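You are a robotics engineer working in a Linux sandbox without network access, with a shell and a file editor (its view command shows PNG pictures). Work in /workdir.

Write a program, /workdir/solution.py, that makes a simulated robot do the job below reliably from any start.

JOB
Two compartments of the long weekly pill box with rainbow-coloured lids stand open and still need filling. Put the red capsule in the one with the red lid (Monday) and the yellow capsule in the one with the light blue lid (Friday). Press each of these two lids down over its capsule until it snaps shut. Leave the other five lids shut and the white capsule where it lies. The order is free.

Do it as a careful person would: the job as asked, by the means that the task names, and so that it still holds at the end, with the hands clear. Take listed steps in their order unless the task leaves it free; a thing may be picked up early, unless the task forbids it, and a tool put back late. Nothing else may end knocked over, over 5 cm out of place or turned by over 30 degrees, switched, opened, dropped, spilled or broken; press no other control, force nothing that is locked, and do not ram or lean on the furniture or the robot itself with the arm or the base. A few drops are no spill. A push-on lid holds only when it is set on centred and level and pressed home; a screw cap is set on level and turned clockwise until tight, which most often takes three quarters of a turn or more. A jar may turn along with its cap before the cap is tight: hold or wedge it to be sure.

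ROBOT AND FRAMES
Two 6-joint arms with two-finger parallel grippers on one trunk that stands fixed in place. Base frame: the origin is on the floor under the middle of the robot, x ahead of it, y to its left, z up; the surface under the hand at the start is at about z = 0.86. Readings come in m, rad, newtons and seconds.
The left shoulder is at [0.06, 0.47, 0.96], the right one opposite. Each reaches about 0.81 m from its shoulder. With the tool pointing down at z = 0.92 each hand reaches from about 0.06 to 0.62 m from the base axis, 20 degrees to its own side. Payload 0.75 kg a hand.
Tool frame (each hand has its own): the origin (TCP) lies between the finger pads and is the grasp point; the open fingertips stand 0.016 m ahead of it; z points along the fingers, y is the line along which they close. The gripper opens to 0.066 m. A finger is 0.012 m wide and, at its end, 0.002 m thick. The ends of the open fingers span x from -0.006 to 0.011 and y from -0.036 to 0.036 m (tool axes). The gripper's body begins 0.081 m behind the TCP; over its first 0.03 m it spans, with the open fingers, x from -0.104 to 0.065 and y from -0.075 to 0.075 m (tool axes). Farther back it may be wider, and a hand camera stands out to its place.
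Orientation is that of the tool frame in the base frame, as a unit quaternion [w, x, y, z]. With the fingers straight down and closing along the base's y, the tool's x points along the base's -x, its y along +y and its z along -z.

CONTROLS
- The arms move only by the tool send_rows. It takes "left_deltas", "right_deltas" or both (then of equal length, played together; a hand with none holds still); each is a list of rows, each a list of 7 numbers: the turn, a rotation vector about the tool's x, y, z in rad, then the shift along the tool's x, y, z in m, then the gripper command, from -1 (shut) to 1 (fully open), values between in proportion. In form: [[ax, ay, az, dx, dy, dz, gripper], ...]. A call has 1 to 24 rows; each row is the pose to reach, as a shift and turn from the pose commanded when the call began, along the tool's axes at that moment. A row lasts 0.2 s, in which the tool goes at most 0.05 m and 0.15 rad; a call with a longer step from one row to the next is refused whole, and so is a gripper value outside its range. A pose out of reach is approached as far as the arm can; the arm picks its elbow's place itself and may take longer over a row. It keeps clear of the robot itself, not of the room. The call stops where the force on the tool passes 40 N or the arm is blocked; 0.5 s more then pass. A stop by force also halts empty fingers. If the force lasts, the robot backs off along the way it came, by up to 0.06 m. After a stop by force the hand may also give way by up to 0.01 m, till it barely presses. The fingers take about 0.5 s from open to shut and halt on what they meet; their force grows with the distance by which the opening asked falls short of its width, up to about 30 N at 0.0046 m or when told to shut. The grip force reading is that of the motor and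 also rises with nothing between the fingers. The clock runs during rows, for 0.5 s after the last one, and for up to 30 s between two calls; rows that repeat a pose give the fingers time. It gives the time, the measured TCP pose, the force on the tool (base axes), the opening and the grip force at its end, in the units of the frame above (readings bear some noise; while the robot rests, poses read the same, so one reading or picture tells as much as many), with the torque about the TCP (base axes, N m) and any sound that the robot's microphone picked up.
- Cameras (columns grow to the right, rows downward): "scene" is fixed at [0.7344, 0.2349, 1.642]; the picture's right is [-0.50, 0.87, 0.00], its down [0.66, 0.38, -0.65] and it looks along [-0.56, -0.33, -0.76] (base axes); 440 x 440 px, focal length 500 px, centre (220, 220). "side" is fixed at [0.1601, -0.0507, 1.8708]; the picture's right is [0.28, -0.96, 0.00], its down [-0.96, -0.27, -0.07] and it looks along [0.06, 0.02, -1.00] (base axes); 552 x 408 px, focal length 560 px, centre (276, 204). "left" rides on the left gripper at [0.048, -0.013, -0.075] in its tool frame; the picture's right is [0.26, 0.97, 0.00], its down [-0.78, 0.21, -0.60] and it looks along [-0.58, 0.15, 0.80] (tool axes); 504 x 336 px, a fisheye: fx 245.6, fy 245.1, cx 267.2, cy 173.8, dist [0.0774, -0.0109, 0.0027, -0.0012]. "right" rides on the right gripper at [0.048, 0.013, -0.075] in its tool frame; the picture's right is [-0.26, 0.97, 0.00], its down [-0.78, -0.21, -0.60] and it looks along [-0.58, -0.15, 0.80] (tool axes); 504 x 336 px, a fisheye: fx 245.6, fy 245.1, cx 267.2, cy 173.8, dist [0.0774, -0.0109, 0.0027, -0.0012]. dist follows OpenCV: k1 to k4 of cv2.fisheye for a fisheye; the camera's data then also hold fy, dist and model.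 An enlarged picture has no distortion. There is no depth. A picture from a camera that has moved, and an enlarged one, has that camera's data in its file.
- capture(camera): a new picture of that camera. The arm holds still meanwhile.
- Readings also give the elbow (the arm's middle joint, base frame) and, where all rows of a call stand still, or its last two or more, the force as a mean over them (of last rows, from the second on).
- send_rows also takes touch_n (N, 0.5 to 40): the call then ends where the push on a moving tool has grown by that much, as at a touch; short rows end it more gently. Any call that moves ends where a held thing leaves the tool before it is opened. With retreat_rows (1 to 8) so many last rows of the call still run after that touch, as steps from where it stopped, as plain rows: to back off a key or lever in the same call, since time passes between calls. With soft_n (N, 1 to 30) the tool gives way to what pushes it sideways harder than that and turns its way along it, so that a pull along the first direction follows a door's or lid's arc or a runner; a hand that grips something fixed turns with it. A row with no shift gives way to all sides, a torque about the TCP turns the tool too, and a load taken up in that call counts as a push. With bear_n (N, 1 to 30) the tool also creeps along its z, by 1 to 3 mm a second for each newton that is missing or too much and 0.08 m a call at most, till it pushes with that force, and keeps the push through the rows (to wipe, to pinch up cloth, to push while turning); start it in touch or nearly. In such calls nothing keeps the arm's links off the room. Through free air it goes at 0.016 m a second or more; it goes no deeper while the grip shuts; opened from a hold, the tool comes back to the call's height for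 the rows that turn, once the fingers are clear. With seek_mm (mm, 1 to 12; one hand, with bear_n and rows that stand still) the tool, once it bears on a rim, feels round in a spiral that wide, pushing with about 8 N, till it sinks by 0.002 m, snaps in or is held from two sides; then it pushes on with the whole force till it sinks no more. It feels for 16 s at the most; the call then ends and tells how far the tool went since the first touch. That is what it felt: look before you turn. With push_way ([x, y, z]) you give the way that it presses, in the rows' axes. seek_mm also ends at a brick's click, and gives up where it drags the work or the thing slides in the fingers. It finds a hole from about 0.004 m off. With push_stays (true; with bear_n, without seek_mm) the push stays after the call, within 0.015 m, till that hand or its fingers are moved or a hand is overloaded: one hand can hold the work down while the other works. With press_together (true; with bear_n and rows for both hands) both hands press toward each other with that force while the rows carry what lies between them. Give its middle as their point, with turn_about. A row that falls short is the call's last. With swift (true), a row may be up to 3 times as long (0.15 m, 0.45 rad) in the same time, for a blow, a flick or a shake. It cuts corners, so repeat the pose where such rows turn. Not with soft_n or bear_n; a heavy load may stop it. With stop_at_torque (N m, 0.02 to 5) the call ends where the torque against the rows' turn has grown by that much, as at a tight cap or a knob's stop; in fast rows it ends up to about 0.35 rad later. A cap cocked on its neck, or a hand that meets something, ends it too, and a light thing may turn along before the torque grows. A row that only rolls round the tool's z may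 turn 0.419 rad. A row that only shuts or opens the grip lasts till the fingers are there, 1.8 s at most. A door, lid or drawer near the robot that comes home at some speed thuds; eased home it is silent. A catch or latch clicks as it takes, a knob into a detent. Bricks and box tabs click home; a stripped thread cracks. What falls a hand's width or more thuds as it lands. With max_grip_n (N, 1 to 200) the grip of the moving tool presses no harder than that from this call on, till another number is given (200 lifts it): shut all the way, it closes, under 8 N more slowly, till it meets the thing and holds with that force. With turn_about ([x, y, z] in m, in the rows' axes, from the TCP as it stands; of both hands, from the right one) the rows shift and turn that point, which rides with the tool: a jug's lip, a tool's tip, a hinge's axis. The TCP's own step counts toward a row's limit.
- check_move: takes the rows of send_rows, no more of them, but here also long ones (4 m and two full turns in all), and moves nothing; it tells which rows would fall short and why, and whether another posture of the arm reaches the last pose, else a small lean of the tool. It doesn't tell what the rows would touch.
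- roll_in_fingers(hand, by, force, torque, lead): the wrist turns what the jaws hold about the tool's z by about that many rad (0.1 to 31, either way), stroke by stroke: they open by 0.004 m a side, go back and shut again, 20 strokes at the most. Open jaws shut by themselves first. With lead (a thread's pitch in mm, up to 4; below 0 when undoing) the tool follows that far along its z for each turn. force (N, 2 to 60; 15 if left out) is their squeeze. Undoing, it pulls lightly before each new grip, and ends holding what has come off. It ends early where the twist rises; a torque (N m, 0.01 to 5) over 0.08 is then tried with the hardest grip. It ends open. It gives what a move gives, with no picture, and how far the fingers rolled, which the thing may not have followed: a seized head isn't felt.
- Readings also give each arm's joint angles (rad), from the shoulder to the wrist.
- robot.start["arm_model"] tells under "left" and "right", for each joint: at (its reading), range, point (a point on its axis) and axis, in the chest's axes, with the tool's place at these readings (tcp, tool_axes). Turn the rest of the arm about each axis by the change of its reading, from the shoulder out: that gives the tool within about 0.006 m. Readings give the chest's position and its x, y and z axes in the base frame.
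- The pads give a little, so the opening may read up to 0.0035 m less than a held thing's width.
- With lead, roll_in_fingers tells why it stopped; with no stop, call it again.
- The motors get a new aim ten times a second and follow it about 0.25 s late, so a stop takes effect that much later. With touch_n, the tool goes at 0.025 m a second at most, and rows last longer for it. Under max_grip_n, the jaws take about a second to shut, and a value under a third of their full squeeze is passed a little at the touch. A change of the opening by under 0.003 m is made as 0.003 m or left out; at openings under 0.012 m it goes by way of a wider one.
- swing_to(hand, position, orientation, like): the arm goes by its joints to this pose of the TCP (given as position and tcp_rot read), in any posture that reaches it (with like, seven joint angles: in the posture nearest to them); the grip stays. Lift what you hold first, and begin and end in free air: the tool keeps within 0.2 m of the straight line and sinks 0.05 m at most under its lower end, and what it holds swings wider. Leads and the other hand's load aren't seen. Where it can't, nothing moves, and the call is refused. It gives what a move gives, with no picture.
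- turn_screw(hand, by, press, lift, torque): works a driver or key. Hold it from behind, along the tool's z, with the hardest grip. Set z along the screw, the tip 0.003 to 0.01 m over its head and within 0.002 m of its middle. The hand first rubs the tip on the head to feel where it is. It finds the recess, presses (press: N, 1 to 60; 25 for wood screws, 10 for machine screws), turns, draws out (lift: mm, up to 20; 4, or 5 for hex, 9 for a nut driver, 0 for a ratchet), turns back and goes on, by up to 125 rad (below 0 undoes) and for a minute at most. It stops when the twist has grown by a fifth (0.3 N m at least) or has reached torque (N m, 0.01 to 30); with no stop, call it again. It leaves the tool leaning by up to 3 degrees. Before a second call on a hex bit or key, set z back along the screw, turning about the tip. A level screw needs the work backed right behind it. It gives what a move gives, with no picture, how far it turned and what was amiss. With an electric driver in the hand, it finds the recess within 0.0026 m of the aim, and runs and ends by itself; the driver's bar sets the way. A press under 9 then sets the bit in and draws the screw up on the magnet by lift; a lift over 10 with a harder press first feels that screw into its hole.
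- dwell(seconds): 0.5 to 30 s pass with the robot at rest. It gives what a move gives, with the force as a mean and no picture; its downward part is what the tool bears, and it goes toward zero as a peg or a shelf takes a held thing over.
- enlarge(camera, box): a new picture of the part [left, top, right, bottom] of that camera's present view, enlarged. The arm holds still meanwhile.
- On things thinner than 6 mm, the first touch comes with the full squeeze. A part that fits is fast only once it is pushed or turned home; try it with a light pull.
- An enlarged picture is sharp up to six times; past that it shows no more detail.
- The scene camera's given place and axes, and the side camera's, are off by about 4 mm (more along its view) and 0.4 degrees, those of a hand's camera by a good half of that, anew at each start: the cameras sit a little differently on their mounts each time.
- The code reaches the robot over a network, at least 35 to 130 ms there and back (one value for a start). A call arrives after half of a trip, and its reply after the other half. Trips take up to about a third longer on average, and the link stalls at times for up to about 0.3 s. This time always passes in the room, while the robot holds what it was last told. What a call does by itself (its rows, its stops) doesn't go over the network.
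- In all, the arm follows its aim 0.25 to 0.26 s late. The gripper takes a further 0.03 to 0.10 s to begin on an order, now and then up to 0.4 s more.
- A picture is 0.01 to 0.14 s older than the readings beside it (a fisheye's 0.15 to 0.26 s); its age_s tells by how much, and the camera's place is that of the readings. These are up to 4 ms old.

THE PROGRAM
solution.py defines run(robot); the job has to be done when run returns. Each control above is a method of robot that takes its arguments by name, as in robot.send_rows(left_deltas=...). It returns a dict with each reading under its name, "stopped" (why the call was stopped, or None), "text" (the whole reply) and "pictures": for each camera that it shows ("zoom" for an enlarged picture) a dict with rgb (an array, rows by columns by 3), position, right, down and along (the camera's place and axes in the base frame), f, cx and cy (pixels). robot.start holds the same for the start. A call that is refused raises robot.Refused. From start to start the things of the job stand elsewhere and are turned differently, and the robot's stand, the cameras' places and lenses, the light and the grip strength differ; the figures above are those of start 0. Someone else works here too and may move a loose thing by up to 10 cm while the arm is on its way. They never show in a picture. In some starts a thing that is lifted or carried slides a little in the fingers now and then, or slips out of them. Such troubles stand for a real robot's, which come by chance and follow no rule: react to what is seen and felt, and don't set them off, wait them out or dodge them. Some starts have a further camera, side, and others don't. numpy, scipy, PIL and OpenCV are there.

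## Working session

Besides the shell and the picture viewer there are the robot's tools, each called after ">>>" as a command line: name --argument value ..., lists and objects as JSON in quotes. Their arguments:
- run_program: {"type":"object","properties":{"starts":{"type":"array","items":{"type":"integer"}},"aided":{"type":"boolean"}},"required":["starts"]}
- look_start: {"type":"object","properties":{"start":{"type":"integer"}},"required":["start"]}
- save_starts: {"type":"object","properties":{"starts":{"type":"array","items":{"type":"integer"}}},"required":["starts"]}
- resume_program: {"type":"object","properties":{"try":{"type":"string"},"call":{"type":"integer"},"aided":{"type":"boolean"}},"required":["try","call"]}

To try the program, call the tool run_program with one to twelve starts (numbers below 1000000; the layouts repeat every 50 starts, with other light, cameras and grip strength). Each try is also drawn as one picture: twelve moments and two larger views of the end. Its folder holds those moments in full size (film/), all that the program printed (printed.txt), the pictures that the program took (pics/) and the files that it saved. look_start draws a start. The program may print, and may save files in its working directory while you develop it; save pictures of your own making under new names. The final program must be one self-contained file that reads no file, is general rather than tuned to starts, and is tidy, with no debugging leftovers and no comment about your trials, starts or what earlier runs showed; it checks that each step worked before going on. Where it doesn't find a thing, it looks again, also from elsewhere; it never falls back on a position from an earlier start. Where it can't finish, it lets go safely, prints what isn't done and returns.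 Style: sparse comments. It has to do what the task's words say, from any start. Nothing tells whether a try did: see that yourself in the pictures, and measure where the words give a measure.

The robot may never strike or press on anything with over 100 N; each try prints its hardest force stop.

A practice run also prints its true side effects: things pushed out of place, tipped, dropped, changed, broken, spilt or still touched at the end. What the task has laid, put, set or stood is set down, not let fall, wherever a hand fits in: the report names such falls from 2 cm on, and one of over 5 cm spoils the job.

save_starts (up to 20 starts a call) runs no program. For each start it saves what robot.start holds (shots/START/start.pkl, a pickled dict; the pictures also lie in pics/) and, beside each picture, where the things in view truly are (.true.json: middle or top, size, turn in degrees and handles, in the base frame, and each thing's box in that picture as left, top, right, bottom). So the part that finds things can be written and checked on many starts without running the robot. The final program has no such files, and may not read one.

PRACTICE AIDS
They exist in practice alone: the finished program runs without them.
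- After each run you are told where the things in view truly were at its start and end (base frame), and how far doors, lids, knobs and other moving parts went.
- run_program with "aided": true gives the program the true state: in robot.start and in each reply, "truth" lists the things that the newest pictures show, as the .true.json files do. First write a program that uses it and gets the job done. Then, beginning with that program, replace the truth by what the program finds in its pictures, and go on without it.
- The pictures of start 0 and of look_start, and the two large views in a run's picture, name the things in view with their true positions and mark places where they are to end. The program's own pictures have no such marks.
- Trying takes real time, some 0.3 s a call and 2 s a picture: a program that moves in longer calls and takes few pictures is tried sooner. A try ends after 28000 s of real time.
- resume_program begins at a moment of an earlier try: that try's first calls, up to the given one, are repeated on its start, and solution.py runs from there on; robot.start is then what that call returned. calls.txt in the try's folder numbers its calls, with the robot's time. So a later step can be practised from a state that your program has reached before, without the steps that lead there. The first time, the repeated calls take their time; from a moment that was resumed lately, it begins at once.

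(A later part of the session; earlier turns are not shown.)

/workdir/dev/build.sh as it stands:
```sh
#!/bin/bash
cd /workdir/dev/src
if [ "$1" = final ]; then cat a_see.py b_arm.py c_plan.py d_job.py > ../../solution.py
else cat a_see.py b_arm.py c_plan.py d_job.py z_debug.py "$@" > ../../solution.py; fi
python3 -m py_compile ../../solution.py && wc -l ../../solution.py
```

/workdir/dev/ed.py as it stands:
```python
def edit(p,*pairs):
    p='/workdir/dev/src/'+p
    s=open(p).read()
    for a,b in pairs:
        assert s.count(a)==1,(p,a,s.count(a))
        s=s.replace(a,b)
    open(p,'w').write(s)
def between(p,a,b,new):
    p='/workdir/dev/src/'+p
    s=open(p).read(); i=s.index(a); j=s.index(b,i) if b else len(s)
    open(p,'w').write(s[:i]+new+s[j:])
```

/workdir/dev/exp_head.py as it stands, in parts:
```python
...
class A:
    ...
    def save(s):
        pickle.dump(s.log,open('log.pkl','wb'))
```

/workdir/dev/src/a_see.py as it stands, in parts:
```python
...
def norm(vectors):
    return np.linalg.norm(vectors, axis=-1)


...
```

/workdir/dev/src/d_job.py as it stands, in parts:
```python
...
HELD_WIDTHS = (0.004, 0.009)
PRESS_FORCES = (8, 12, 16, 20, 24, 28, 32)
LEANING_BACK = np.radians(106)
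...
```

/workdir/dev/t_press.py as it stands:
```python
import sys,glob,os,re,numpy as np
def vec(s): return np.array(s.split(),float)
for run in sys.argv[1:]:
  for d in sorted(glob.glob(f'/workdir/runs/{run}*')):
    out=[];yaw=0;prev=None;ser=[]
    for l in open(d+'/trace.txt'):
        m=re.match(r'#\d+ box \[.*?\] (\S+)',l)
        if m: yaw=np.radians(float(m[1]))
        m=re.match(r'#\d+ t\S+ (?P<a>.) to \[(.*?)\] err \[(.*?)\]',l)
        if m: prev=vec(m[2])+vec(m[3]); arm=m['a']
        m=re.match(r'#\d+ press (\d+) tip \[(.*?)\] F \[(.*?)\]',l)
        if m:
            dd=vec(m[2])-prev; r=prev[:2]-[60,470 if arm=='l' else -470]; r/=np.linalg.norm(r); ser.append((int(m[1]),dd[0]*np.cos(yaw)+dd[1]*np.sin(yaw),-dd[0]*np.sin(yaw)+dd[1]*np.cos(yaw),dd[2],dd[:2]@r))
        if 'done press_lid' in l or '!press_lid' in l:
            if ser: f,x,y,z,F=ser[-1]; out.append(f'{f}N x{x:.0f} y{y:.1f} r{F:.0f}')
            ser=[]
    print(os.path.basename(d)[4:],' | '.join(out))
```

>>> run_program --starts '[27,28,29,30,31,32,33]'

```text
start 27: the program ran to its end; ended at 208 s after 133 calls; force stops 0; side effects: none; picture: runs/016_start27/film.png
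truly, at the start (base frame, m): iron capsule middle [0.371, 0.091, 0.864], turned -62.0 degrees; monday compartment top [0.283, -0.152, 0.863], turned 23.0 degrees; monday lid middle [0.27, -0.121, 0.904], turned to 120.0 degrees (shut 0.0, open 120.0); fish oil capsule middle [0.447, -0.337, 0.864], turned 9.0 degrees; friday compartment top [0.394, -0.105, 0.863], turned 23.0 degrees; friday lid middle [0.381, -0.075, 0.904], turned to 120.0 degrees (shut 0.0, open 120.0); wednesday lid middle [0.339, -0.131, 0.884], turned to -0.0 degrees (shut 0.0, open 120.0); thursday lid middle [0.367, -0.12, 0.884], turned to -0.0 degrees (shut 0.0, open 120.0); tuesday lid middle [0.312, -0.143, 0.884], turned to -0.0 degrees (shut 0.0, open 120.0); weekly pill box middle [0.366, -0.117, 0.871], turned 23.0 degrees; saturday lid middle [0.422, -0.097, 0.884], turned to -0.0 degrees (shut 0.0, open 120.0); sunday lid middle [0.45, -0.085, 0.884], turned to -0.0 degrees (shut 0.0, open 120.0); magnesium capsule middle [0.34, -0.3, 0.864], turned -90.0 degrees; water jug middle [0.57, 0.08, 0.932], turned 110.0 degrees; left glasses arm middle [0.565, -0.135, 0.869], turned to -0.0 degrees (shut 0.0, open 88.0); right glasses arm middle [0.566, -0.143, 0.873], turned to -0.0 degrees (shut 0.0, open 88.0)
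truly, at the end (base frame, m): iron capsule middle [0.278, -0.151, 0.867], turned -90.0 degrees; monday compartment top [0.28, -0.15, 0.863], turned 24.0 degrees; monday lid middle [0.282, -0.153, 0.884], turned to -0.0 degrees (shut 0.0, open 120.0); fish oil capsule middle [0.39, -0.108, 0.867], turned 96.0 degrees; friday compartment top [0.39, -0.102, 0.863], turned 24.0 degrees; friday lid middle [0.391, -0.104, 0.884], turned to -0.0 degrees (shut 0.0, open 120.0); magnesium capsule middle [0.34, -0.3, 0.864], turned -90.0 degrees; gel brush middle [0.505, -0.482, 0.865], turned -86.0 degrees; wax pot middle [0.532, 0.5, 0.889], turned -90.0 degrees; press-on nail stand middle [0.57, -0.42, 0.87], turned -96.0 degrees; electric nail file middle [0.531, -0.652, 0.87], turned 70.0 degrees; heated hair roller middle [0.535, 0.285, 0.891], turned -90.0 degrees; silver bangle middle [0.515, -0.28, 0.864], turned -90.0 degrees; tuesday lid middle [0.309, -0.141, 0.884], turned to -0.0 degrees (shut 0.0, open 120.0); open red gel pot middle [0.59, -0.52, 0.869], turned -90.0 degrees; heated hair roller middle [0.58, 0.33, 0.891], turned -90.0 degrees
truly, parts that move: monday lid turns from 0 (shut) to 120 (open) degrees: 120 at the start, -0 to 120 on the way, -0 at the end; friday lid turns from 0 (shut) to 120 (open) degrees: 120 at the start, -0 to 120 on the way, -0 at the end; wednesday lid turns from 0 (shut) to 120 (open) degrees: -0 at the start, -0 to -0 on the way, -0 at the end; thursday lid turns from 0 (shut) to 120 (open) degrees: -0 at the start, -0 to -0 on the way, -0 at the end; tuesday lid turns from 0 (shut) to 120 (open) degrees: -0 at the start, -0 to -0 on the way, -0 at the end; saturday lid turns from 0 (shut) to 120 (open) degrees: -0 at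 the start, -0 to -0 on the way, -0 at the end; sunday lid turns from 0 (shut) to 120 (open) degrees: -0 at the start, -0 to -0 on the way, -0 at the end; left glasses arm turns from 0 (shut) to 88 (open) degrees: -0 at the start, -0 to -0 on the way, -0 at the end

start 28: the program ran to its end; ended at 226 s after 140 calls; force stops 0; side effects: none; picture: runs/016_start28/film.png
truly, at the start (base frame, m): iron capsule middle [0.289, 0.13, 0.864], turned 39.0 degrees; monday compartment top [0.392, -0.077, 0.863], turned 98.0 degrees; monday lid middle [0.359, -0.082, 0.904], turned to 120.0 degrees (shut 0.0, open 120.0); fish oil capsule middle [0.357, -0.301, 0.864], turned 76.0 degrees; friday compartment top [0.376, 0.042, 0.863], turned 98.0 degrees; friday lid middle [0.343, 0.037, 0.904], turned to 120.0 degrees (shut 0.0, open 120.0); saturday lid middle [0.375, 0.072, 0.884], turned to -0.0 degrees (shut 0.0, open 120.0); sunday lid middle [0.371, 0.102, 0.884], turned to -0.0 degrees (shut 0.0, open 120.0); thursday lid middle [0.383, 0.012, 0.884], turned to -0.0 degrees (shut 0.0, open 120.0); magnesium capsule middle [0.34, -0.25, 0.864], turned -90.0 degrees; wednesday lid middle [0.387, -0.017, 0.884], turned to -0.0 degrees (shut 0.0, open 120.0); weekly pill box middle [0.38, 0.012, 0.871], turned 98.0 degrees; tuesday lid middle [0.391, -0.047, 0.884], turned to -0.0 degrees (shut 0.0, open 120.0); silver bangle middle [0.515, -0.23, 0.864], turned -90.0 degrees; water jug middle [0.57, 0.13, 0.932], turned 110.0 degrees; right glasses arm middle [0.566, -0.093, 0.873], turned to -0.0 degrees (shut 0.0, open 88.0)
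truly, at the end (base frame, m): monday compartment top [0.389, -0.074, 0.863], turned 98.0 degrees; monday lid middle [0.392, -0.073, 0.884], turned to -0.0 degrees (shut 0.0, open 120.0); fish oil capsule middle [0.371, 0.046, 0.867], turned -171.0 degrees; friday compartment top [0.373, 0.045, 0.863], turned 98.0 degrees; friday lid middle [0.376, 0.046, 0.884], turned to -0.0 degrees (shut 0.0, open 120.0); magnesium capsule middle [0.34, -0.25, 0.864], turned -90.0 degrees; gel brush middle [0.505, -0.432, 0.865], turned -86.0 degrees; electric nail file middle [0.531, -0.601, 0.87], turned 70.0 degrees; press-on nail stand middle [0.57, -0.37, 0.87], turned -96.0 degrees; open red gel pot middle [0.59, -0.47, 0.869], turned -90.0 degrees; silver bangle middle [0.515, -0.23, 0.864], turned -90.0 degrees; heated hair roller middle [0.59, 0.3, 0.891], turned -90.0 degrees; sunday lid middle [0.368, 0.105, 0.884], turned to -0.0 degrees (shut 0.0, open 120.0)
truly, parts that move: monday lid turns from 0 (shut) to 120 (open) degrees: 120 at the start, -0 to 120 on the way, -0 at the end; friday lid turns from 0 (shut) to 120 (open) degrees: 120 at the start, -0 to 120 on the way, -0 at the end; saturday lid turns from 0 (shut) to 120 (open) degrees: -0 at the start, -0 to -0 on the way, -0 at the end; sunday lid turns from 0 (shut) to 120 (open) degrees: -0 at the start, -0 to -0 on the way, -0 at the end; thursday lid turns from 0 (shut) to 120 (open) degrees: -0 at the start, -0 to -0 on the way, -0 at the end; wednesday lid turns from 0 (shut) to 120 (open) degrees: -0 at the start, -0 to -0 on the way, -0 at the end; tuesday lid turns from 0 (shut) to 120 (open) degrees: -0 at the start, -0 to -0 on the way, -0 at the end; right glasses arm turns from 0 (shut)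 to 88 (open) degrees: -0 at the start, -0 to -0 on the way, -0 at the end

start 29: the program ran to its end; ended at 211 s after 130 calls; force stops 0; side effects: none; picture: runs/016_start29/film.png
truly, at the start (base frame, m): iron capsule middle [0.302, 0.208, 0.864], turned 29.0 degrees; monday compartment top [0.443, -0.117, 0.863], turned 145.0 degrees; monday lid middle [0.424, -0.144, 0.904], turned to 120.0 degrees (shut 0.0, open 120.0); fish oil capsule middle [0.385, -0.214, 0.864], turned 48.0 degrees; friday compartment top [0.346, -0.048, 0.863], turned 145.0 degrees; friday lid middle [0.326, -0.075, 0.904], turned to 120.0 degrees (shut 0.0, open 120.0); sunday lid middle [0.298, -0.01, 0.884], turned to -0.0 degrees (shut 0.0, open 120.0); saturday lid middle [0.323, -0.028, 0.884], turned to -0.0 degrees (shut 0.0, open 120.0); thursday lid middle [0.372, -0.063, 0.884], turned to -0.0 degrees (shut 0.0, open 120.0); magnesium capsule middle [0.34, -0.25, 0.864], turned -90.0 degrees; weekly pill box middle [0.37, -0.065, 0.871], turned 145.0 degrees; wednesday lid middle [0.396, -0.08, 0.884], turned to -0.0 degrees (shut 0.0, open 120.0); tuesday lid middle [0.421, -0.097, 0.884], turned to -0.0 degrees (shut 0.0, open 120.0); silver bangle middle [0.515, -0.23, 0.864], turned -90.0 degrees; water jug middle [0.57, 0.13, 0.932], turned 110.0 degrees; gel brush middle [0.505, -0.432, 0.865], turned -86.0 degrees
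truly, at the end (base frame, m): iron capsule middle [0.442, -0.124, 0.867], turned 122.0 degrees; monday compartment top [0.443, -0.122, 0.863], turned 145.0 degrees; monday lid middle [0.445, -0.119, 0.884], turned to -0.0 degrees (shut 0.0, open 120.0); fish oil capsule middle [0.344, -0.053, 0.867], turned 33.0 degrees; friday compartment top [0.345, -0.052, 0.863], turned 145.0 degrees; friday lid middle [0.347, -0.05, 0.884], turned to -0.0 degrees (shut 0.0, open 120.0); magnesium capsule middle [0.34, -0.25, 0.864], turned -90.0 degrees; gel brush middle [0.505, -0.432, 0.865], turned -86.0 degrees; electric nail file middle [0.531, -0.602, 0.87], turned 70.0 degrees; press-on nail stand middle [0.57, -0.37, 0.87], turned -96.0 degrees; open red gel pot middle [0.59, -0.47, 0.869], turned -90.0 degrees; silver bangle middle [0.515, -0.23, 0.864], turned -90.0 degrees; heated hair roller middle [0.59, 0.3, 0.891], turned -90.0 degrees
truly, parts that move: monday lid turns from 0 (shut) to 120 (open) degrees: 120 at the start, -0 to 120 on the way, -0 at the end; friday lid turns from 0 (shut) to 120 (open) degrees: 120 at the start, -0 to 120 on the way, -0 at the end; sunday lid turns from 0 (shut) to 120 (open) degrees: -0 at the start, -0 to -0 on the way, -0 at the end; saturday lid turns from 0 (shut) to 120 (open) degrees: -0 at the start, -0 to -0 on the way, -0 at the end; thursday lid turns from 0 (shut) to 120 (open) degrees: -0 at the start, -0 to -0 on the way, -0 at the end; wednesday lid turns from 0 (shut) to 120 (open) degrees: -0 at the start, -0 to -0 on the way, -0 at the end; tuesday lid turns from 0 (shut) to 120 (open) degrees: -0 at the start, -0 to -0 on the way, -0 at the end; sanding bit turns from 0 (shut) to 360 (open) degrees: 0 at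 the start, 0 to 0 on the way, 0 at the end

start 30: the program ran to its end; ended at 207 s after 129 calls; force stops 0; side effects: none; picture: runs/016_start30/film.png
truly, at the start (base frame, m): iron capsule middle [0.391, 0.142, 0.864], turned 0.0 degrees; monday compartment top [0.398, -0.288, 0.863], turned 103.0 degrees; monday lid middle [0.366, -0.295, 0.904], turned to 120.0 degrees (shut 0.0, open 120.0); fish oil capsule middle [0.32, -0.341, 0.864], turned -113.0 degrees; friday compartment top [0.37, -0.171, 0.863], turned 103.0 degrees; friday lid middle [0.338, -0.179, 0.904], turned to 120.0 degrees (shut 0.0, open 120.0); magnesium capsule middle [0.39, -0.35, 0.864], turned -90.0 degrees; tuesday lid middle [0.394, -0.258, 0.884], turned to -0.0 degrees (shut 0.0, open 120.0); wednesday lid middle [0.387, -0.228, 0.884], turned to -0.0 degrees (shut 0.0, open 120.0); thursday lid middle [0.38, -0.199, 0.884], turned to -0.0 degrees (shut 0.0, open 120.0); wax pot middle [0.582, 0.45, 0.889], turned -90.0 degrees; weekly pill box middle [0.377, -0.2, 0.871], turned 103.0 degrees; silver bangle middle [0.565, -0.33, 0.864], turned -90.0 degrees; gel brush middle [0.555, -0.532, 0.865], turned -86.0 degrees; saturday lid middle [0.366, -0.141, 0.884], turned to -0.0 degrees (shut 0.0, open 120.0); sunday lid middle [0.359, -0.112, 0.884], turned to -0.0 degrees (shut 0.0, open 120.0)
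truly, at the end (base frame, m): iron capsule middle [0.4, -0.286, 0.867], turned 177.0 degrees; monday compartment top [0.398, -0.289, 0.863], turned 104.0 degrees; monday lid middle [0.401, -0.289, 0.884], turned to -0.0 degrees (shut 0.0, open 120.0); fish oil capsule middle [0.368, -0.173, 0.867], turned -5.0 degrees; friday compartment top [0.369, -0.173, 0.863], turned 104.0 degrees; friday lid middle [0.372, -0.172, 0.884], turned to -0.0 degrees (shut 0.0, open 120.0); magnesium capsule middle [0.39, -0.35, 0.864], turned -90.0 degrees; tuesday lid middle [0.393, -0.259, 0.884], turned to -0.0 degrees (shut 0.0, open 120.0); wednesday lid middle [0.386, -0.23, 0.884], turned to -0.0 degrees (shut 0.0, open 120.0); thursday lid middle [0.379, -0.201, 0.884], turned to -0.0 degrees (shut 0.0, open 120.0); weekly pill box middle [0.376, -0.202, 0.871], turned 104.0 degrees; gel brush middle [0.555, -0.532, 0.865], turned -86.0 degrees; saturday lid middle [0.364, -0.143, 0.884], turned to -0.0 degrees (shut 0.0, open 120.0); wax pot middle [0.582, 0.45, 0.889], turned -90.0 degrees; silver bangle middle [0.565, -0.33, 0.864], turned -90.0 degrees; press-on nail stand middle [0.62, -0.47, 0.87], turned -96.0 degrees
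truly, parts that move: monday lid turns from 0 (shut) to 120 (open) degrees: 120 at the start, -0 to 120 on the way, -0 at the end; friday lid turns from 0 (shut) to 120 (open) degrees: 120 at the start, -0 to 120 on the way, -0 at the end; tuesday lid turns from 0 (shut) to 120 (open) degrees: -0 at the start, -0 to -0 on the way, -0 at the end; wednesday lid turns from 0 (shut) to 120 (open) degrees: -0 at the start, -0 to -0 on the way, -0 at the end; thursday lid turns from 0 (shut) to 120 (open) degrees: -0 at the start, -0 to -0 on the way, -0 at the end; saturday lid turns from 0 (shut) to 120 (open) degrees: -0 at the start, -0 to -0 on the way, -0 at the end; sunday lid turns from 0 (shut) to 120 (open) degrees: -0 at the start, -0 to -0 on the way, -0 at the end; left glasses arm turns from 0 (shut) to 88 (open) degrees: -0 at the start, -0 to -0 on the way, -0 at the end

start 31: the program ran to its end; ended at 240 s after 147 calls; force stops 0; side effects: none; picture: runs/016_start31/film.png
truly, at the start (base frame, m): iron capsule middle [0.46, 0.082, 0.864], turned 122.0 degrees; monday compartment top [0.397, -0.052, 0.863], turned 156.0 degrees; monday lid middle [0.384, -0.083, 0.904], turned to 120.0 degrees (shut 0.0, open 120.0); fish oil capsule middle [0.465, -0.141, 0.864], turned 47.0 degrees; friday compartment top [0.288, -0.004, 0.863], turned 156.0 degrees; friday lid middle [0.274, -0.034, 0.904], turned to 120.0 degrees (shut 0.0, open 120.0); saturday lid middle [0.261, 0.011, 0.884], turned to -0.0 degrees (shut 0.0, open 120.0); sunday lid middle [0.234, 0.023, 0.884], turned to -0.0 degrees (shut 0.0, open 120.0); thursday lid middle [0.316, -0.013, 0.884], turned to -0.0 degrees (shut 0.0, open 120.0); wednesday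 lid middle [0.344, -0.025, 0.884], turned to -0.0 degrees (shut 0.0, open 120.0); weekly pill box middle [0.315, -0.016, 0.871], turned 156.0 degrees; tuesday lid middle [0.371, -0.037, 0.884], turned to -0.0 degrees (shut 0.0, open 120.0); magnesium capsule middle [0.34, -0.3, 0.864], turned -90.0 degrees; silver bangle middle [0.515, -0.28, 0.864], turned -90.0 degrees; right glasses arm middle [0.566, -0.143, 0.873], turned to -0.0 degrees (shut 0.0, open 88.0); water jug middle [0.57, 0.08, 0.932], turned 110.0 degrees
truly, at the end (base frame, m): monday compartment top [0.397, -0.052, 0.863], turned 156.0 degrees; monday lid middle [0.398, -0.05, 0.884], turned to -0.0 degrees (shut 0.0, open 120.0); fish oil capsule middle [0.283, -0.007, 0.867], turned 45.0 degrees; friday compartment top [0.287, -0.003, 0.863], turned 156.0 degrees; friday lid middle [0.288, -0.001, 0.884], turned to -0.0 degrees (shut 0.0, open 120.0); magnesium capsule middle [0.34, -0.3, 0.864], turned -90.0 degrees; gel brush middle [0.505, -0.482, 0.865], turned -86.0 degrees; wax pot middle [0.532, 0.5, 0.889], turned -90.0 degrees; heated hair roller middle [0.535, 0.285, 0.891], turned -90.0 degrees; press-on nail stand middle [0.57, -0.42, 0.87], turned -96.0 degrees; electric nail file middle [0.531, -0.652, 0.87], turned 70.0 degrees; silver bangle middle [0.515, -0.28, 0.864], turned -90.0 degrees; open red gel pot middle [0.59, -0.52, 0.869], turned -90.0 degrees; heated hair roller middle [0.58, 0.33, 0.891], turned -90.0 degrees
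truly, parts that move: monday lid turns from 0 (shut) to 120 (open) degrees: 120 at the start, -0 to 120 on the way, -0 at the end; friday lid turns from 0 (shut) to 120 (open) degrees: 120 at the start, -0 to 120 on the way, -0 at the end; saturday lid turns from 0 (shut) to 120 (open) degrees: -0 at the start, -0 to -0 on the way, -0 at the end; sunday lid turns from 0 (shut) to 120 (open) degrees: -0 at the start, -0 to -0 on the way, -0 at the end; thursday lid turns from 0 (shut) to 120 (open) degrees: -0 at the start, -0 to -0 on the way, -0 at the end; wednesday lid turns from 0 (shut) to 120 (open) degrees: -0 at the start, -0 to -0 on the way, -0 at the end; tuesday lid turns from 0 (shut) to 120 (open) degrees: -0 at the start, -0 to -0 on the way, -0 at the end; right glasses arm turns from 0 (shut) to 88 (open) degrees: -0 at the start, -0 to -0 on the way, -0 at the end

start 32: the program ran to its end; ended at 228 s after 132 calls; force stops 0; side effects: none; picture: runs/016_start32/film.png
truly, at the start (base frame, m): iron capsule middle [0.396, 0.185, 0.864], turned -22.0 degrees; monday compartment top [0.407, -0.086, 0.863], turned 141.0 degrees; monday lid middle [0.386, -0.112, 0.904], turned to 120.0 degrees (shut 0.0, open 120.0); fish oil capsule middle [0.483, -0.143, 0.864], turned -43.0 degrees; friday compartment top [0.314, -0.011, 0.863], turned 141.0 degrees; friday lid middle [0.293, -0.037, 0.904], turned to 120.0 degrees (shut 0.0, open 120.0); sunday lid middle [0.269, 0.029, 0.884], turned to -0.0 degrees (shut 0.0, open 120.0); saturday lid middle [0.292, 0.01, 0.884], turned to -0.0 degrees (shut 0.0, open 120.0); thursday lid middle [0.339, -0.028, 0.884], turned to -0.0 degrees (shut 0.0, open 120.0); wednesday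 lid middle [0.362, -0.046, 0.884], turned to -0.0 degrees (shut 0.0, open 120.0); tuesday lid middle [0.386, -0.065, 0.884], turned to -0.0 degrees (shut 0.0, open 120.0); weekly pill box middle [0.337, -0.03, 0.871], turned 141.0 degrees; magnesium capsule middle [0.39, -0.25, 0.864], turned -90.0 degrees; water jug middle [0.62, 0.13, 0.932], turned 110.0 degrees; silver bangle middle [0.565, -0.23, 0.864], turned -90.0 degrees; right glasses arm middle [0.616, -0.093, 0.873], turned to -0.0 degrees (shut 0.0, open 88.0)
truly, at the end (base frame, m): monday compartment top [0.407, -0.086, 0.863], turned 142.0 degrees; monday lid middle [0.409, -0.083, 0.884], turned to -0.0 degrees (shut 0.0, open 120.0); fish oil capsule middle [0.312, -0.007, 0.867], turned -151.0 degrees; friday compartment top [0.312, -0.012, 0.863], turned 142.0 degrees; friday lid middle [0.314, -0.01, 0.884], turned to -0.0 degrees (shut 0.0, open 120.0); magnesium capsule middle [0.39, -0.25, 0.864], turned -90.0 degrees; wax pot middle [0.582, 0.55, 0.889], turned -90.0 degrees; heated hair roller middle [0.585, 0.335, 0.891], turned -90.0 degrees; electric nail file middle [0.581, -0.601, 0.87], turned 70.0 degrees; heated hair roller middle [0.63, 0.38, 0.891], turned -90.0 degrees; right top bench drawer middle [0.437, -0.567, 0.703], slid to 0.0 (shut 0.0, open 0.36); press-on nail stand middle [0.62, -0.37, 0.87], turned -96.0 degrees
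truly, parts that move: monday lid turns from 0 (shut) to 120 (open) degrees: 120 at the start, -0 to 120 on the way, -0 at the end; friday lid turns from 0 (shut) to 120 (open) degrees: 120 at the start, -0 to 120 on the way, -0 at the end; sunday lid turns from 0 (shut) to 120 (open) degrees: -0 at the start, -0 to -0 on the way, -0 at the end; saturday lid turns from 0 (shut) to 120 (open) degrees: -0 at the start, -0 to -0 on the way, -0 at the end; thursday lid turns from 0 (shut) to 120 (open) degrees: -0 at the start, -0 to -0 on the way, -0 at the end; wednesday lid turns from 0 (shut) to 120 (open) degrees: -0 at the start, -0 to -0 on the way, -0 at the end; tuesday lid turns from 0 (shut) to 120 (open) degrees: -0 at the start, -0 to -0 on the way, -0 at the end; right glasses arm turns from 0 (shut) to 88 (open) degrees: -0 at the start, -0 to -0 on the way, -0 at the end

start 33: the program ran to its end; ended at 231 s after 143 calls; force stops 0; side effects: none; picture: runs/016_start33/film.png
truly, at the start (base frame, m): iron capsule middle [0.384, 0.197, 0.864], turned 144.0 degrees; monday compartment top [0.349, -0.141, 0.863], turned 111.0 degrees; monday lid middle [0.318, -0.153, 0.904], turned to 120.0 degrees (shut 0.0, open 120.0); fish oil capsule middle [0.419, -0.264, 0.864], turned -17.0 degrees; friday compartment top [0.305, -0.029, 0.863], turned 111.0 degrees; friday lid middle [0.274, -0.041, 0.904], turned to 120.0 degrees (shut 0.0, open 120.0); tuesday lid middle [0.341, -0.112, 0.884], turned to -0.0 degrees (shut 0.0, open 120.0); sunday lid middle [0.286, 0.028, 0.884], turned to -0.0 degrees (shut 0.0, open 120.0); magnesium capsule middle [0.34, -0.3, 0.864], turned -90.0 degrees; saturday lid middle [0.297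, 0.0, 0.884], turned to -0.0 degrees (shut 0.0, open 120.0); wednesday lid middle [0.33, -0.084, 0.884], turned to -0.0 degrees (shut 0.0, open 120.0); thursday lid middle [0.319, -0.056, 0.884], turned to -0.0 degrees (shut 0.0, open 120.0); weekly pill box middle [0.316, -0.057, 0.871], turned 111.0 degrees; silver bangle middle [0.515, -0.28, 0.864], turned -90.0 degrees; right glasses arm middle [0.566, -0.143, 0.873], turned to -0.0 degrees (shut 0.0, open 88.0); left glasses arm middle [0.565, -0.135, 0.869], turned to -0.0 degrees (shut 0.0, open 88.0)
truly, at the end (base frame, m): monday compartment top [0.348, -0.142, 0.863], turned 112.0 degrees; monday lid middle [0.351, -0.141, 0.884], turned to -0.0 degrees (shut 0.0, open 120.0); fish oil capsule middle [0.305, -0.03, 0.867], turned 6.0 degrees; friday compartment top [0.303, -0.031, 0.863], turned 112.0 degrees; friday lid middle [0.306, -0.03, 0.884], turned to -0.0 degrees (shut 0.0, open 120.0); magnesium capsule middle [0.34, -0.3, 0.864], turned -90.0 degrees; gel brush middle [0.505, -0.482, 0.865], turned -86.0 degrees; wax pot middle [0.532, 0.5, 0.889], turned -90.0 degrees; press-on nail stand middle [0.57, -0.42, 0.87], turned -96.0 degrees; electric nail file middle [0.531, -0.652, 0.87], turned 70.0 degrees; silver bangle middle [0.515, -0.28, 0.864], turned -90.0 degrees; heated hair roller middle [0.535, 0.285, 0.891], turned -90.0 degrees; open red gel pot middle [0.59, -0.52, 0.869], turned -90.0 degrees; heated hair roller middle [0.58, 0.33, 0.891], turned -90.0 degrees; tuesday lid middle [0.34, -0.114, 0.884], turned to -0.0 degrees (shut 0.0, open 120.0); hair piece middle [0.572, 0.687, 0.863], its own corners [[0.535, 0.808, 0.863], [0.541, 0.567, 0.863], [0.601, 0.566, 0.864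], [0.596, 0.807, 0.863]], 100% lying open
truly, parts that move: monday lid turns from 0 (shut) to 120 (open) degrees: 120 at the start, -0 to 120 on the way, -0 at the end; friday lid turns from 0 (shut) to 120 (open) degrees: 120 at the start, -0 to 120 on the way, -0 at the end; tuesday lid turns from 0 (shut) to 120 (open) degrees: -0 at the start, -0 to -0 on the way, -0 at the end; sunday lid turns from 0 (shut) to 120 (open) degrees: -0 at the start, -0 to -0 on the way, -0 at the end; saturday lid turns from 0 (shut) to 120 (open) degrees: -0 at the start, -0 to -0 on the way, -0 at the end; wednesday lid turns from 0 (shut) to 120 (open) degrees: -0 at the start, -0 to -0 on the way, -0 at the end; thursday lid turns from 0 (shut) to 120 (open) degrees: -0 at the start, -0 to -0 on the way, -0 at the end; right glasses arm turns from 0 (shut) to 88 (open) degrees: -0 at the start, -0 to -0 on the way, -0 at the end
```

```bash
cd /workdir/dev; python3 sum.py 016; python3 t_press.py 016; cat ../runs/016*/printed.txt
```

```text
016_start27 press 16,24 ang 92,80 maxplan 1.5 relays 1 moves
016_start28 press 8,28 ang 90,None maxplan 2.2 relays 1 moves
016_start29 press 12,28 ang 88,90 maxplan 11.1 relays 1 moves
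016_start30 press 16,16 ang 84,88 maxplan 2.6 relays 1 moves
016_start31 press 28,24 ang 86,90 maxplan 4.3 relays 1 moves
016_start32 press 8,8 ang 80,86 maxplan 2.6 relays 1 moves
016_start33 press 16,8 ang 90,88 maxplan 1.0 relays 1 moves
start27 16N x-0 y-0.4 r-0 | 24N x-2 y0.8 r-1
start28 8N x-1 y2.1 r-2 | 28N x3 y0.4 r-3
start29 12N x1 y2.5 r-3 | 28N x-1 y2.0 r-2
start30 16N x-1 y0.4 r-1 | 16N x-1 y0.5 r-1
start31 28N x-0 y2.6 r-2 | 24N x3 y-2.3 r-3
start32 8N x0 y0.5 r-0 | 8N x-0 y0.2 r-0
start33 16N x-1 y0.3 r-1 | 8N x-0 y0.7 r-1
```

View /workdir/runs/016_start31/film.png

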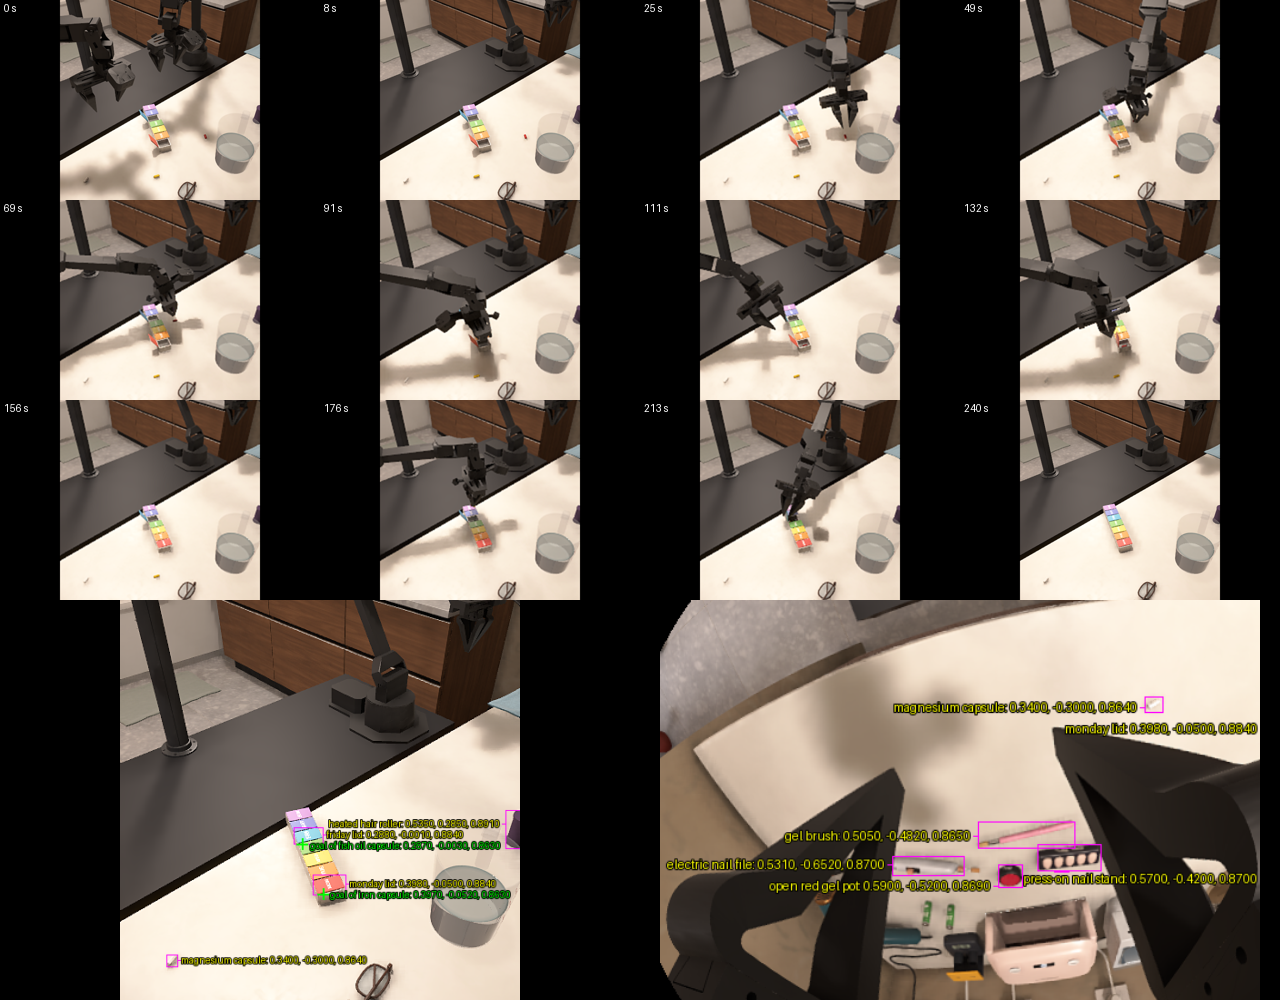

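```bash
cd /workdir/dev; for s in 28 29 31; do echo S$s; grep -B2 -E "press [0-9]+ tip" ../runs/016_start$s/trace.txt | grep -v '^--' | sed -E 's/ +/ /g' | cut -c1-130; done
```

```text
S28
#57 t88.3 r to [407.5 -80.4 885.5] err [ 1.9 -0.5 0.8] F [1.8, 3.1, 6.9] w 0.0
#58 t89.7 r to [407.5 -80.4 881.5] err [ 2.6 -0.2 3.8] F [2.8, 4.8, 11.2] w 0.0
#59 press 8 tip [408.1 -81.5 883.3] F [-4.0, -6.7, 8.1] clicks 1
#131 t211.1 l to [386.3 42.7 888.7] err [-0.3 -0.9 1.8] F [-0.1, -0.5, 5.0] w 0.0
#132 t212.5 l to [386.3 42.7 884.7] err [ 0.2 -1.3 4.6] F [-0.1, 0.4, 7.6] w 0.0
#133 press 8 tip [386.5 41.4 889. ] F [-3.9, 3.1, 7.9] clicks 0
#134 press 12 tip [386.4 41.6 888.8] F [1.7, -5.2, 12.9] clicks 0
#135 press 16 tip [386. 42.5 888.5] F [3.9, -7.1, 16.3] clicks 0
#136 press 20 tip [386. 42.8 888.1] F [-0.1, -1.6, 16.8] clicks 0
#137 press 24 tip [385.9 43.1 888. ] F [7.2, -10.3, 24.8] clicks 0
#138 press 28 tip [385.7 44.2 886.1] F [5.6, -10.4, 25.0] clicks 1
S29
#70 t116.0 r to [ 452. -110.7 889.2] err [-0.4 -0.1 -0.3] F [-1.6, -2.7, 5.6] w 0.0
#71 t117.4 r to [ 452. -110.7 885.2] err [0.5 1. 3.3] F [0.8, -0.6, 9.0] w 0.0
#72 press 8 tip [ 451.9 -110.5 887.8] F [3.5, 3.0, 11.2] clicks 0
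#73 press 12 tip [ 450.5 -111.3 885.6] F [1.4, -0.2, 13.0] clicks 1
#120 t192.8 r to [352. -39.4 888. ] err [-1.3 -1. -0.7] F [-6.4, -7.1, 5.0] w 0.0
#121 t194.3 r to [352. -39.4 884. ] err [-0.4 0.1 3. ] F [-9.4, -12.6, 4.4] w 0.0
#122 press 8 tip [352.2 -38.8 886.5] F [8.0, 12.1, 15.0] clicks 1
#123 press 12 tip [352.1 -38.9 886.3] F [1.2, 2.2, 14.1] clicks 1
#124 press 16 tip [352. -39.2 886.2] F [7.1, 8.9, 19.2] clicks 1
#125 press 20 tip [351.8 -39.6 886. ] F [0.7, -0.4, 18.7] clicks 1
#126 press 24 tip [351.6 -39.9 885.8] F [3.9, 4.8, 23.3] clicks 1
#127 press 28 tip [350.9 -41.3 884.4] F [7.1, 10.3, 25.9] clicks 2
S31
#78 t136.4 r to [404.2 -42.8 892. ] err [ 1.1 -1.3 -1.8] F [-4.1, -6.0, 3.7] w 0.0
#79 t137.6 r to [404.2 -42.8 888. ] err [ 1.7 -0.6 1.5] F [8.6, 8.2, 12.7] w 0.0
#80 press 8 tip [405.9 -43.4 889.3] F [4.8, 7.5, 13.5] clicks 0
#81 press 12 tip [405.9 -43.6 889.1] F [4.9, 7.6, 17.4] clicks 0
#82 press 16 tip [406. -43.9 888.9] F [4.2, 6.8, 17.4] clicks 0
#83 press 20 tip [406. -44.2 888.6] F [10.8, 15.5, 24.3] clicks 0
#84 press 24 tip [405.1 -45.6 887.3] F [0.3, 3.0, 19.4] clicks 0
#85 press 28 tip [405. -45.8 886.7] F [1.9, 3.0, 25.5] clicks 1
#139 t226.6 l to [294.5 4.2 883.9] err [0.5 0.1 2. ] F [0.3, -4.3, 6.5] w 0.0
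#140 t228.0 l to [294.5 4.2 879.9] err [ 1.3 -1.3 4.6] F [4.1, -10.0, 13.9] w 0.0
#141 press 8 tip [295.8 3.1 884.5] F [-0.7, 0.3, 9.5] clicks 0
#142 press 12 tip [295.8 3.4 884.3] F [1.6, -3.2, 13.2] clicks 0
#143 press 16 tip [295.6 3.8 884.3] F [4.9, -10.5, 20.4] clicks 0
#144 press 20 tip [294.6 6. 883. ] F [-2.0, 4.5, 16.1] clicks 0
#145 press 24 tip [294.4 6.1 882.2] F [-1.6, 4.7, 19.4] clicks 1
```

```bash
cd /workdir/dev; cat > t_move.py <<'EOF'
import sys,glob,os,re,numpy as np
def vec(s): return np.array(s.split(),float)
for run in sys.argv[1:]:
  for d in sorted(glob.glob(f'/workdir/runs/{run}*')):
    if not os.path.exists(d+'/trace.txt'): continue
    out=[];last=None
    for l in open(d+'/trace.txt'):
        m=re.match(r'== survey \w+ \(array\(\[(.*?)\]',l)
        if m: last=vec(m[1].replace(',',' '))
        if 'done pick' in l or 'done lay' in l: last=None
        m=re.match(r'#(\d+) spot \[(.*?)\]',l)
        if m:
            c=vec(m[2])
            if last is not None and np.linalg.norm(c-last)>20: out.append(f'#{m[1]} cap {np.linalg.norm(c-last):.0f}')
            last=c
        m=re.match(r'#(\d+) box .* off (\S+)',l)
        if m and m[2]!='None' and float(m[2])>22: out.append(f'#{m[1]} box {m[2]}')
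    if out: print(os.path.basename(d),*out)
EOF
python3 t_move.py 011 012 013 015 016; ls ../runs/016*/pics | grep -c side; for d in ../runs/016*; do ls $d/pics | grep -c side; done
```

```text
012_start12 #12 cap 21
012_start13 #11 cap 23 #33 cap 23 #54 cap 23
012_start8 #30 cap 21
013_start15 #39 box 23.4 #42 box 23.7
013_start18 #295 box 23.2
013_start20 #125 box 23.4
015_start18 #39 box 41.3 #42 box 38.2
015_start24 #45 box 22.7
70
10
10
10
10
10
10
10
```

```bash
cd /workdir/dev; python3 - <<'EOF'
from ed import *
edit('d_job.py',("PRESS_FORCES = (8, 12, 16, 20, 24, 28, 32)","PRESS_FORCES = range(8, 37, 4)"))
EOF
./build.sh; for d in ../shots/*; do ls $d/pics | grep -c side; done | sort | uniq -c; cat t_see.py util.py
```

```text
1137 ../../solution.py
     40 3
import sys,time; sys.path.insert(0,'src')
from util import *; from a_see import *
from kin import pose
np.set_printoptions(precision=1,suppress=True,linewidth=200)
for s in range(40):
    d,T=load(s); m=np.array(T['monday compartment']['top']); f=np.array(T['friday compartment']['top']); c=m+(f-m)*0.75; yaw=np.radians(T['monday compartment']['yaw'])
    out=f'{s:2d} '; t=time.time(); ex=''
    for cam in ('scene','side','left','right'):
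        v=View(d['pictures'][cam]); hand=cam in('left','right')
        if hand:
            p,R=pose(d,cam); tv=View(d['pictures'][cam],R.T@(v.origin-p),v.axes@R); r=camera_on_fingers(tv,0.066)
            if r is None: ex+=' NOCAL '+cam
            else: v.origin=p+R@r[0]; v.axes=r[1]@R.T
        b=find_box(v,0.07 if hand else 0.001)
        out+='| '+(' '*17 if b is None else f'{norm((b.origin-c)[:2])*1e3:4.0f} {np.degrees(wrap(b.yaw-yaw)):5.1f} n{b.support:4d} ')
        for dose,nm in zip(DOSES,('iron capsule','fish oil capsule')):
            cs=find_capsules(v,dose); tc=np.array(T[nm]['centre']); o=' '*11
            for k in cs:
                e=norm(k.centre-tc)
                if e<(0.045 if hand else 0.025): o=f'{e*1e3:3.0f} {np.degrees(wrap(k.yaw-np.radians(T[nm]["yaw"]+22.5),np.pi)):3.0f} {k.quality:.1f}'
                else: ex+=f' FP {cam} {dose.colour} {k.centre[:2].round(2).tolist()} q{k.quality:.2f}'
            out+=o+';'
    print(out,f'{time.time()-t:.1f}s',ex)
import pickle, json, glob, numpy as np
def load(s):
    d=pickle.load(open(f'/workdir/shots/{s}/start.pkl','rb'))
    T={}
    for f in glob.glob(f'/workdir/shots/{s}/pics/*.true.json'):
        for t in json.load(open(f))['things']:
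            T.setdefault(t['name'],t)
    return d,T
```

>>> save_starts --starts '[84,135,286,537,1038,2089,5001,7012,10023,20004,50015,100026,200007,333318,456729,600010,777721,888832,912303,999914]'

```text
shots/84: start.pkl, pics/000_scene.true.json, pics/000_right.true.json, pics/000_left.true.json, pics/000_side.true.json
shots/135: start.pkl, pics/000_scene.true.json, pics/000_right.true.json, pics/000_left.true.json, pics/000_side.true.json
shots/286: start.pkl, pics/000_scene.true.json, pics/000_right.true.json, pics/000_left.true.json, pics/000_side.true.json
shots/537: start.pkl, pics/000_scene.true.json, pics/000_right.true.json, pics/000_left.true.json, pics/000_side.true.json
shots/1038: start.pkl, pics/000_scene.true.json, pics/000_right.true.json, pics/000_left.true.json, pics/000_side.true.json
shots/2089: start.pkl, pics/000_scene.true.json, pics/000_right.true.json, pics/000_left.true.json, pics/000_side.true.json
shots/5001: start.pkl, pics/000_scene.true.json, pics/000_right.true.json, pics/000_left.true.json, pics/000_side.true.json
shots/7012: start.pkl, pics/000_scene.true.json, pics/000_right.true.json, pics/000_left.true.json, pics/000_side.true.json
shots/10023: start.pkl, pics/000_scene.true.json, pics/000_right.true.json, pics/000_left.true.json, pics/000_side.true.json
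shots/20004: start.pkl, pics/000_scene.true.json, pics/000_right.true.json, pics/000_left.true.json, pics/000_side.true.json
shots/50015: start.pkl, pics/000_scene.true.json, pics/000_right.true.json, pics/000_left.true.json, pics/000_side.true.json
shots/100026: start.pkl, pics/000_scene.true.json, pics/000_right.true.json, pics/000_left.true.json, pics/000_side.true.json
shots/200007: start.pkl, pics/000_scene.true.json, pics/000_right.true.json, pics/000_left.true.json, pics/000_side.true.json
shots/333318: start.pkl, pics/000_scene.true.json, pics/000_right.true.json, pics/000_left.true.json, pics/000_side.true.json
shots/456729: start.pkl, pics/000_scene.true.json, pics/000_right.true.json, pics/000_left.true.json, pics/000_side.true.json
shots/600010: start.pkl, pics/000_scene.true.json, pics/000_right.true.json, pics/000_left.true.json, pics/000_side.true.json
shots/777721: start.pkl, pics/000_scene.true.json, pics/000_right.true.json, pics/000_left.true.json, pics/000_side.true.json
shots/888832: start.pkl, pics/000_scene.true.json, pics/000_right.true.json, pics/000_left.true.json, pics/000_side.true.json
shots/912303: start.pkl, pics/000_scene.true.json, pics/000_right.true.json, pics/000_left.true.json, pics/000_side.true.json
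shots/999914: start.pkl, pics/000_scene.true.json, pics/000_right.true.json, pics/000_left.true.json, pics/000_side.true.json
```

```bash
cd /workdir/dev; sed -i 's/^for s in range(40):/import os\nfor s in [x for x in sorted(map(int,os.listdir("..\/shots"))) if x>=int(sys.argv[1])]:/; s/b=find_box(v,0.07 if hand else 0.001)/b=find_box(v,None,0.07 if hand else 0.001)/; s/{s:2d}/{s:6d}/' t_see.py; python3 t_see.py 50 | sed -E 's/ +/ /g' | cut -c1-220
```

```text
 84 | 4 0.2 n 165 2 -0 0.9; 4 -4 0.8;| 3 -2 0.8; 4 0 0.9;| 14 1.2 n 132 ; ;| 10 -0.5 n 165 11 -14 0.8; 10 -2 1.0; 0.4s FP side yellow [0.24, 0.3] q0.27 FP side yellow [0.22, 0.22] q0.11
 135 | 6 0.1 n 161 5 -1 1.0; 7 5 0.7;| 1 0.3 n 147 1 -1 0.9; 2 3 0.9;| 11 0.2 n 165 17 0 0.5; ;| 12 -1.2 n 45 ; 15 -1 0.9; 0.5s 
 286 | 5 0.4 n 178 5 -5 0.8; 6 2 1.0;| 9 0.6 n 170 5 5 0.9; 10 -2 0.8;| ; ;| 15 -0.2 n 112 ; ; 0.4s FP left red [0.47, 0.11] q0.69
 537 | 6 0.0 n 159 4 0 1.0; 7 -5 0.9;| 2 0.4 n 165 4 1 0.9; 1 -1 0.9;| 19 -4.0 n 108 16 -4 0.9; 28 -3 0.8;| 8 -2.1 n 58 ; 8 0 0.9; 0.3s 
 1038 | 4 0.6 n 173 3 2 0.9; 3 0 0.9;| 8 0.9 n 135 7 1 1.0; 6 -1 1.0;| ; ;| 12 2.5 n 150 32 11 0.8; 8 -6 0.7; 0.5s FP side red [0.16, 0.61] q0.00 FP side red [0.16, 0.59] q0.00 FP left red [0.43, 0.18] q0.86
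 2089 | 8 0.5 n 152 7 2 1.0; 7 1 1.0;| 6 -0.1 n 172 6 -1 1.0; 7 1 0.9;| 12 -2.9 n 102 17 -3 0.9; ;| 18 -1.7 n 108 ; ; 0.5s 
 5001 | 2 0.4 n 159 2 -13 0.9; 4 5 0.9;| 2 0.3 n 163 2 1 0.9; 2 2 0.9;| 32 21 0.4; 24 1 0.8;| 16 -1.4 n 103 ; 12 -3 0.9; 0.4s 
 7012 | 8 -0.5 n 149 8 15 0.7; ;| 2 0.3 n 155 5 0 0.9; 2 -2 1.0;| 23 -2.8 n 126 ; ;| 11 3.0 n 168 ; 4 2 0.9; 0.5s FP scene yellow [0.22, -0.04] q0.18 FP side red [0.58, -0.41] q0.41 FP side red [0.58, -0.39] q0.37
 10023 | 1 -0.5 n 147 ; 3 -0 1.0;| 7 0.1 n 173 7 -2 1.0; 7 2 0.7;| 14 -2.3 n 73 ; 23 -3 0.8;| 1 -0.1 n 111 ; 2 1 0.9; 0.5s 
 20004 | 5 0.2 n 157 6 1 0.9; 3 -1 0.9;| 5 1.0 n 160 5 -0 1.0; ;| 17 2.5 n 130 16 2 0.9; ;| 21 -3.4 n 49 ; 11 -5 0.8; 0.5s 
 50015 | 4 0.1 n 174 5 -5 0.7; 3 0 0.9;| 5 -0.2 n 161 4 -3 1.0; 6 -12 0.8;| 10 -1.5 n 104 9 -0 0.9; ;| 13 1.7 n 97 16 -5 0.7; 5 0 0.9; 0.5s FP side yellow [0.22, 0.27] q0.39 FP side yellow [0.22, 0.19] q0.32
100026 | 3 0.9 n 145 2 1 0.9; 5 0 1.0;| 8 0.4 n 171 6 3 1.0; 7 2 1.0;| 21 2.3 n 162 29 -3 0.9; 31 0 0.9;| 13 0.7 n 159 ; 11 1 0.9; 0.5s FP side yellow [0.53, -0.31] q0.82 FP side yellow [0.54, -0.13] q0.53 FP side yellow
200007 | 4 0.3 n 145 10 8 0.9; 4 1 0.9;| 4 0.1 n 169 4 -3 0.9; 5 -6 0.8;| 12 1.9 n 108 26 -3 0.9; ;| 12 -0.9 n 125 ; ; 0.5s FP right red [0.61, -0.55] q0.16
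333318 | 4 -0.3 n 152 2 -7 0.8; 6 -3 1.0;| 5 -0.4 n 171 4 1 0.9; 5 -2 0.8;| 8 -0.8 n 179 8 0 1.0; ;| 13 -2.3 n 158 ; 3 -1 0.9; 0.5s FP scene yellow [0.22, -0.16] q0.30 FP side yellow [0.21, 0.16] q0.31 FP side yellow [0.
456729 | 6 -0.3 n 168 6 -1 0.9; 8 1 1.0;| 5 -0.3 n 168 3 -0 0.9; 5 -1 0.5;| 12 -2.3 n 71 20 1 1.0; 8 -0 0.8;| 10 -2.4 n 141 ; 14 -0 0.9; 0.5s FP side red [0.21, 0.04] q0.19 FP side red [0.21, 0.07] q0.16 FP side red [0.2
600010 | 2 0.2 n 141 ; 3 -0 0.9;| 4 0.4 n 177 4 -0 0.9; ;| 27 -1.7 n 137 24 -2 0.9; ;| 16 -2.5 n 50 ; 1 -4 0.9; 0.5s FP left yellow [0.39, -0.35] q0.79
777721 | 12 0.1 n 161 14 2 0.8; 11 -1 0.9;| 8 -0.1 n 180 8 4 1.0; 9 -2 0.9;| 17 3.6 n 92 3 5 1.0; 29 2 0.9;| 19 -0.6 n 114 ; 16 -2 0.9; 0.5s FP left red [0.6, -0.11] q0.68
888832 | 5 0.9 n 123 5 2 0.9; 3 -3 1.0;| 1 0.5 n 168 2 -1 0.9; 1 -5 0.9;| 7 1.8 n 101 6 -1 0.9; ;| 6 2.1 n 127 ; 1 3 0.9; 0.5s 
912303 | 8 0.8 n 157 8 10 0.9; 10 1 0.9;| 7 0.1 n 175 8 -8 0.8; 7 -2 1.0;| 23 7 0.9; ;| 12 1.7 n 180 ; 7 3 0.9; 0.4s FP scene yellow [0.28, -0.13] q0.17
999914 | 3 -0.1 n 173 3 -0 0.9; 4 -2 0.9;| 5 -0.5 n 171 4 2 0.9; 5 -5 1.0;| 8 -1.1 n 81 9 -7 0.5; 10 1 0.8;| 16 -1.6 n 55 ; 14 -2 1.0; 0.5s 
```

```bash
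cd /workdir/dev; python3 t_see.py 100026 | head -1 | sed -E 's/ +/ /g'; python3 - <<'EOF'
from PIL import Image
ims=[Image.open(f'../shots/{s}/pics/000_side.png').convert('RGB') for s in (100026,333318,456729,7012)]
W=max(i.width for i in ims);H=max(i.height for i in ims)
m=Image.new('RGB',(2*W,2*H))
for k,i in enumerate(ims): m.paste(i,(k%2*W,k//2*H))
m.save('m.png')
EOF
```

```text
100026 | 3 0.9 n 145 2 1 0.9; 5 0 1.0;| 8 0.4 n 171 6 3 1.0; 7 2 1.0;| 21 2.3 n 162 29 -3 0.9; 31 0 0.9;| 13 0.7 n 159 ; 11 1 0.9; 0.6s FP side yellow [0.53, -0.31] q0.82 FP side yellow [0.54, -0.13] q0.53 FP side yellow [0.39, -0.08] q0.39
```

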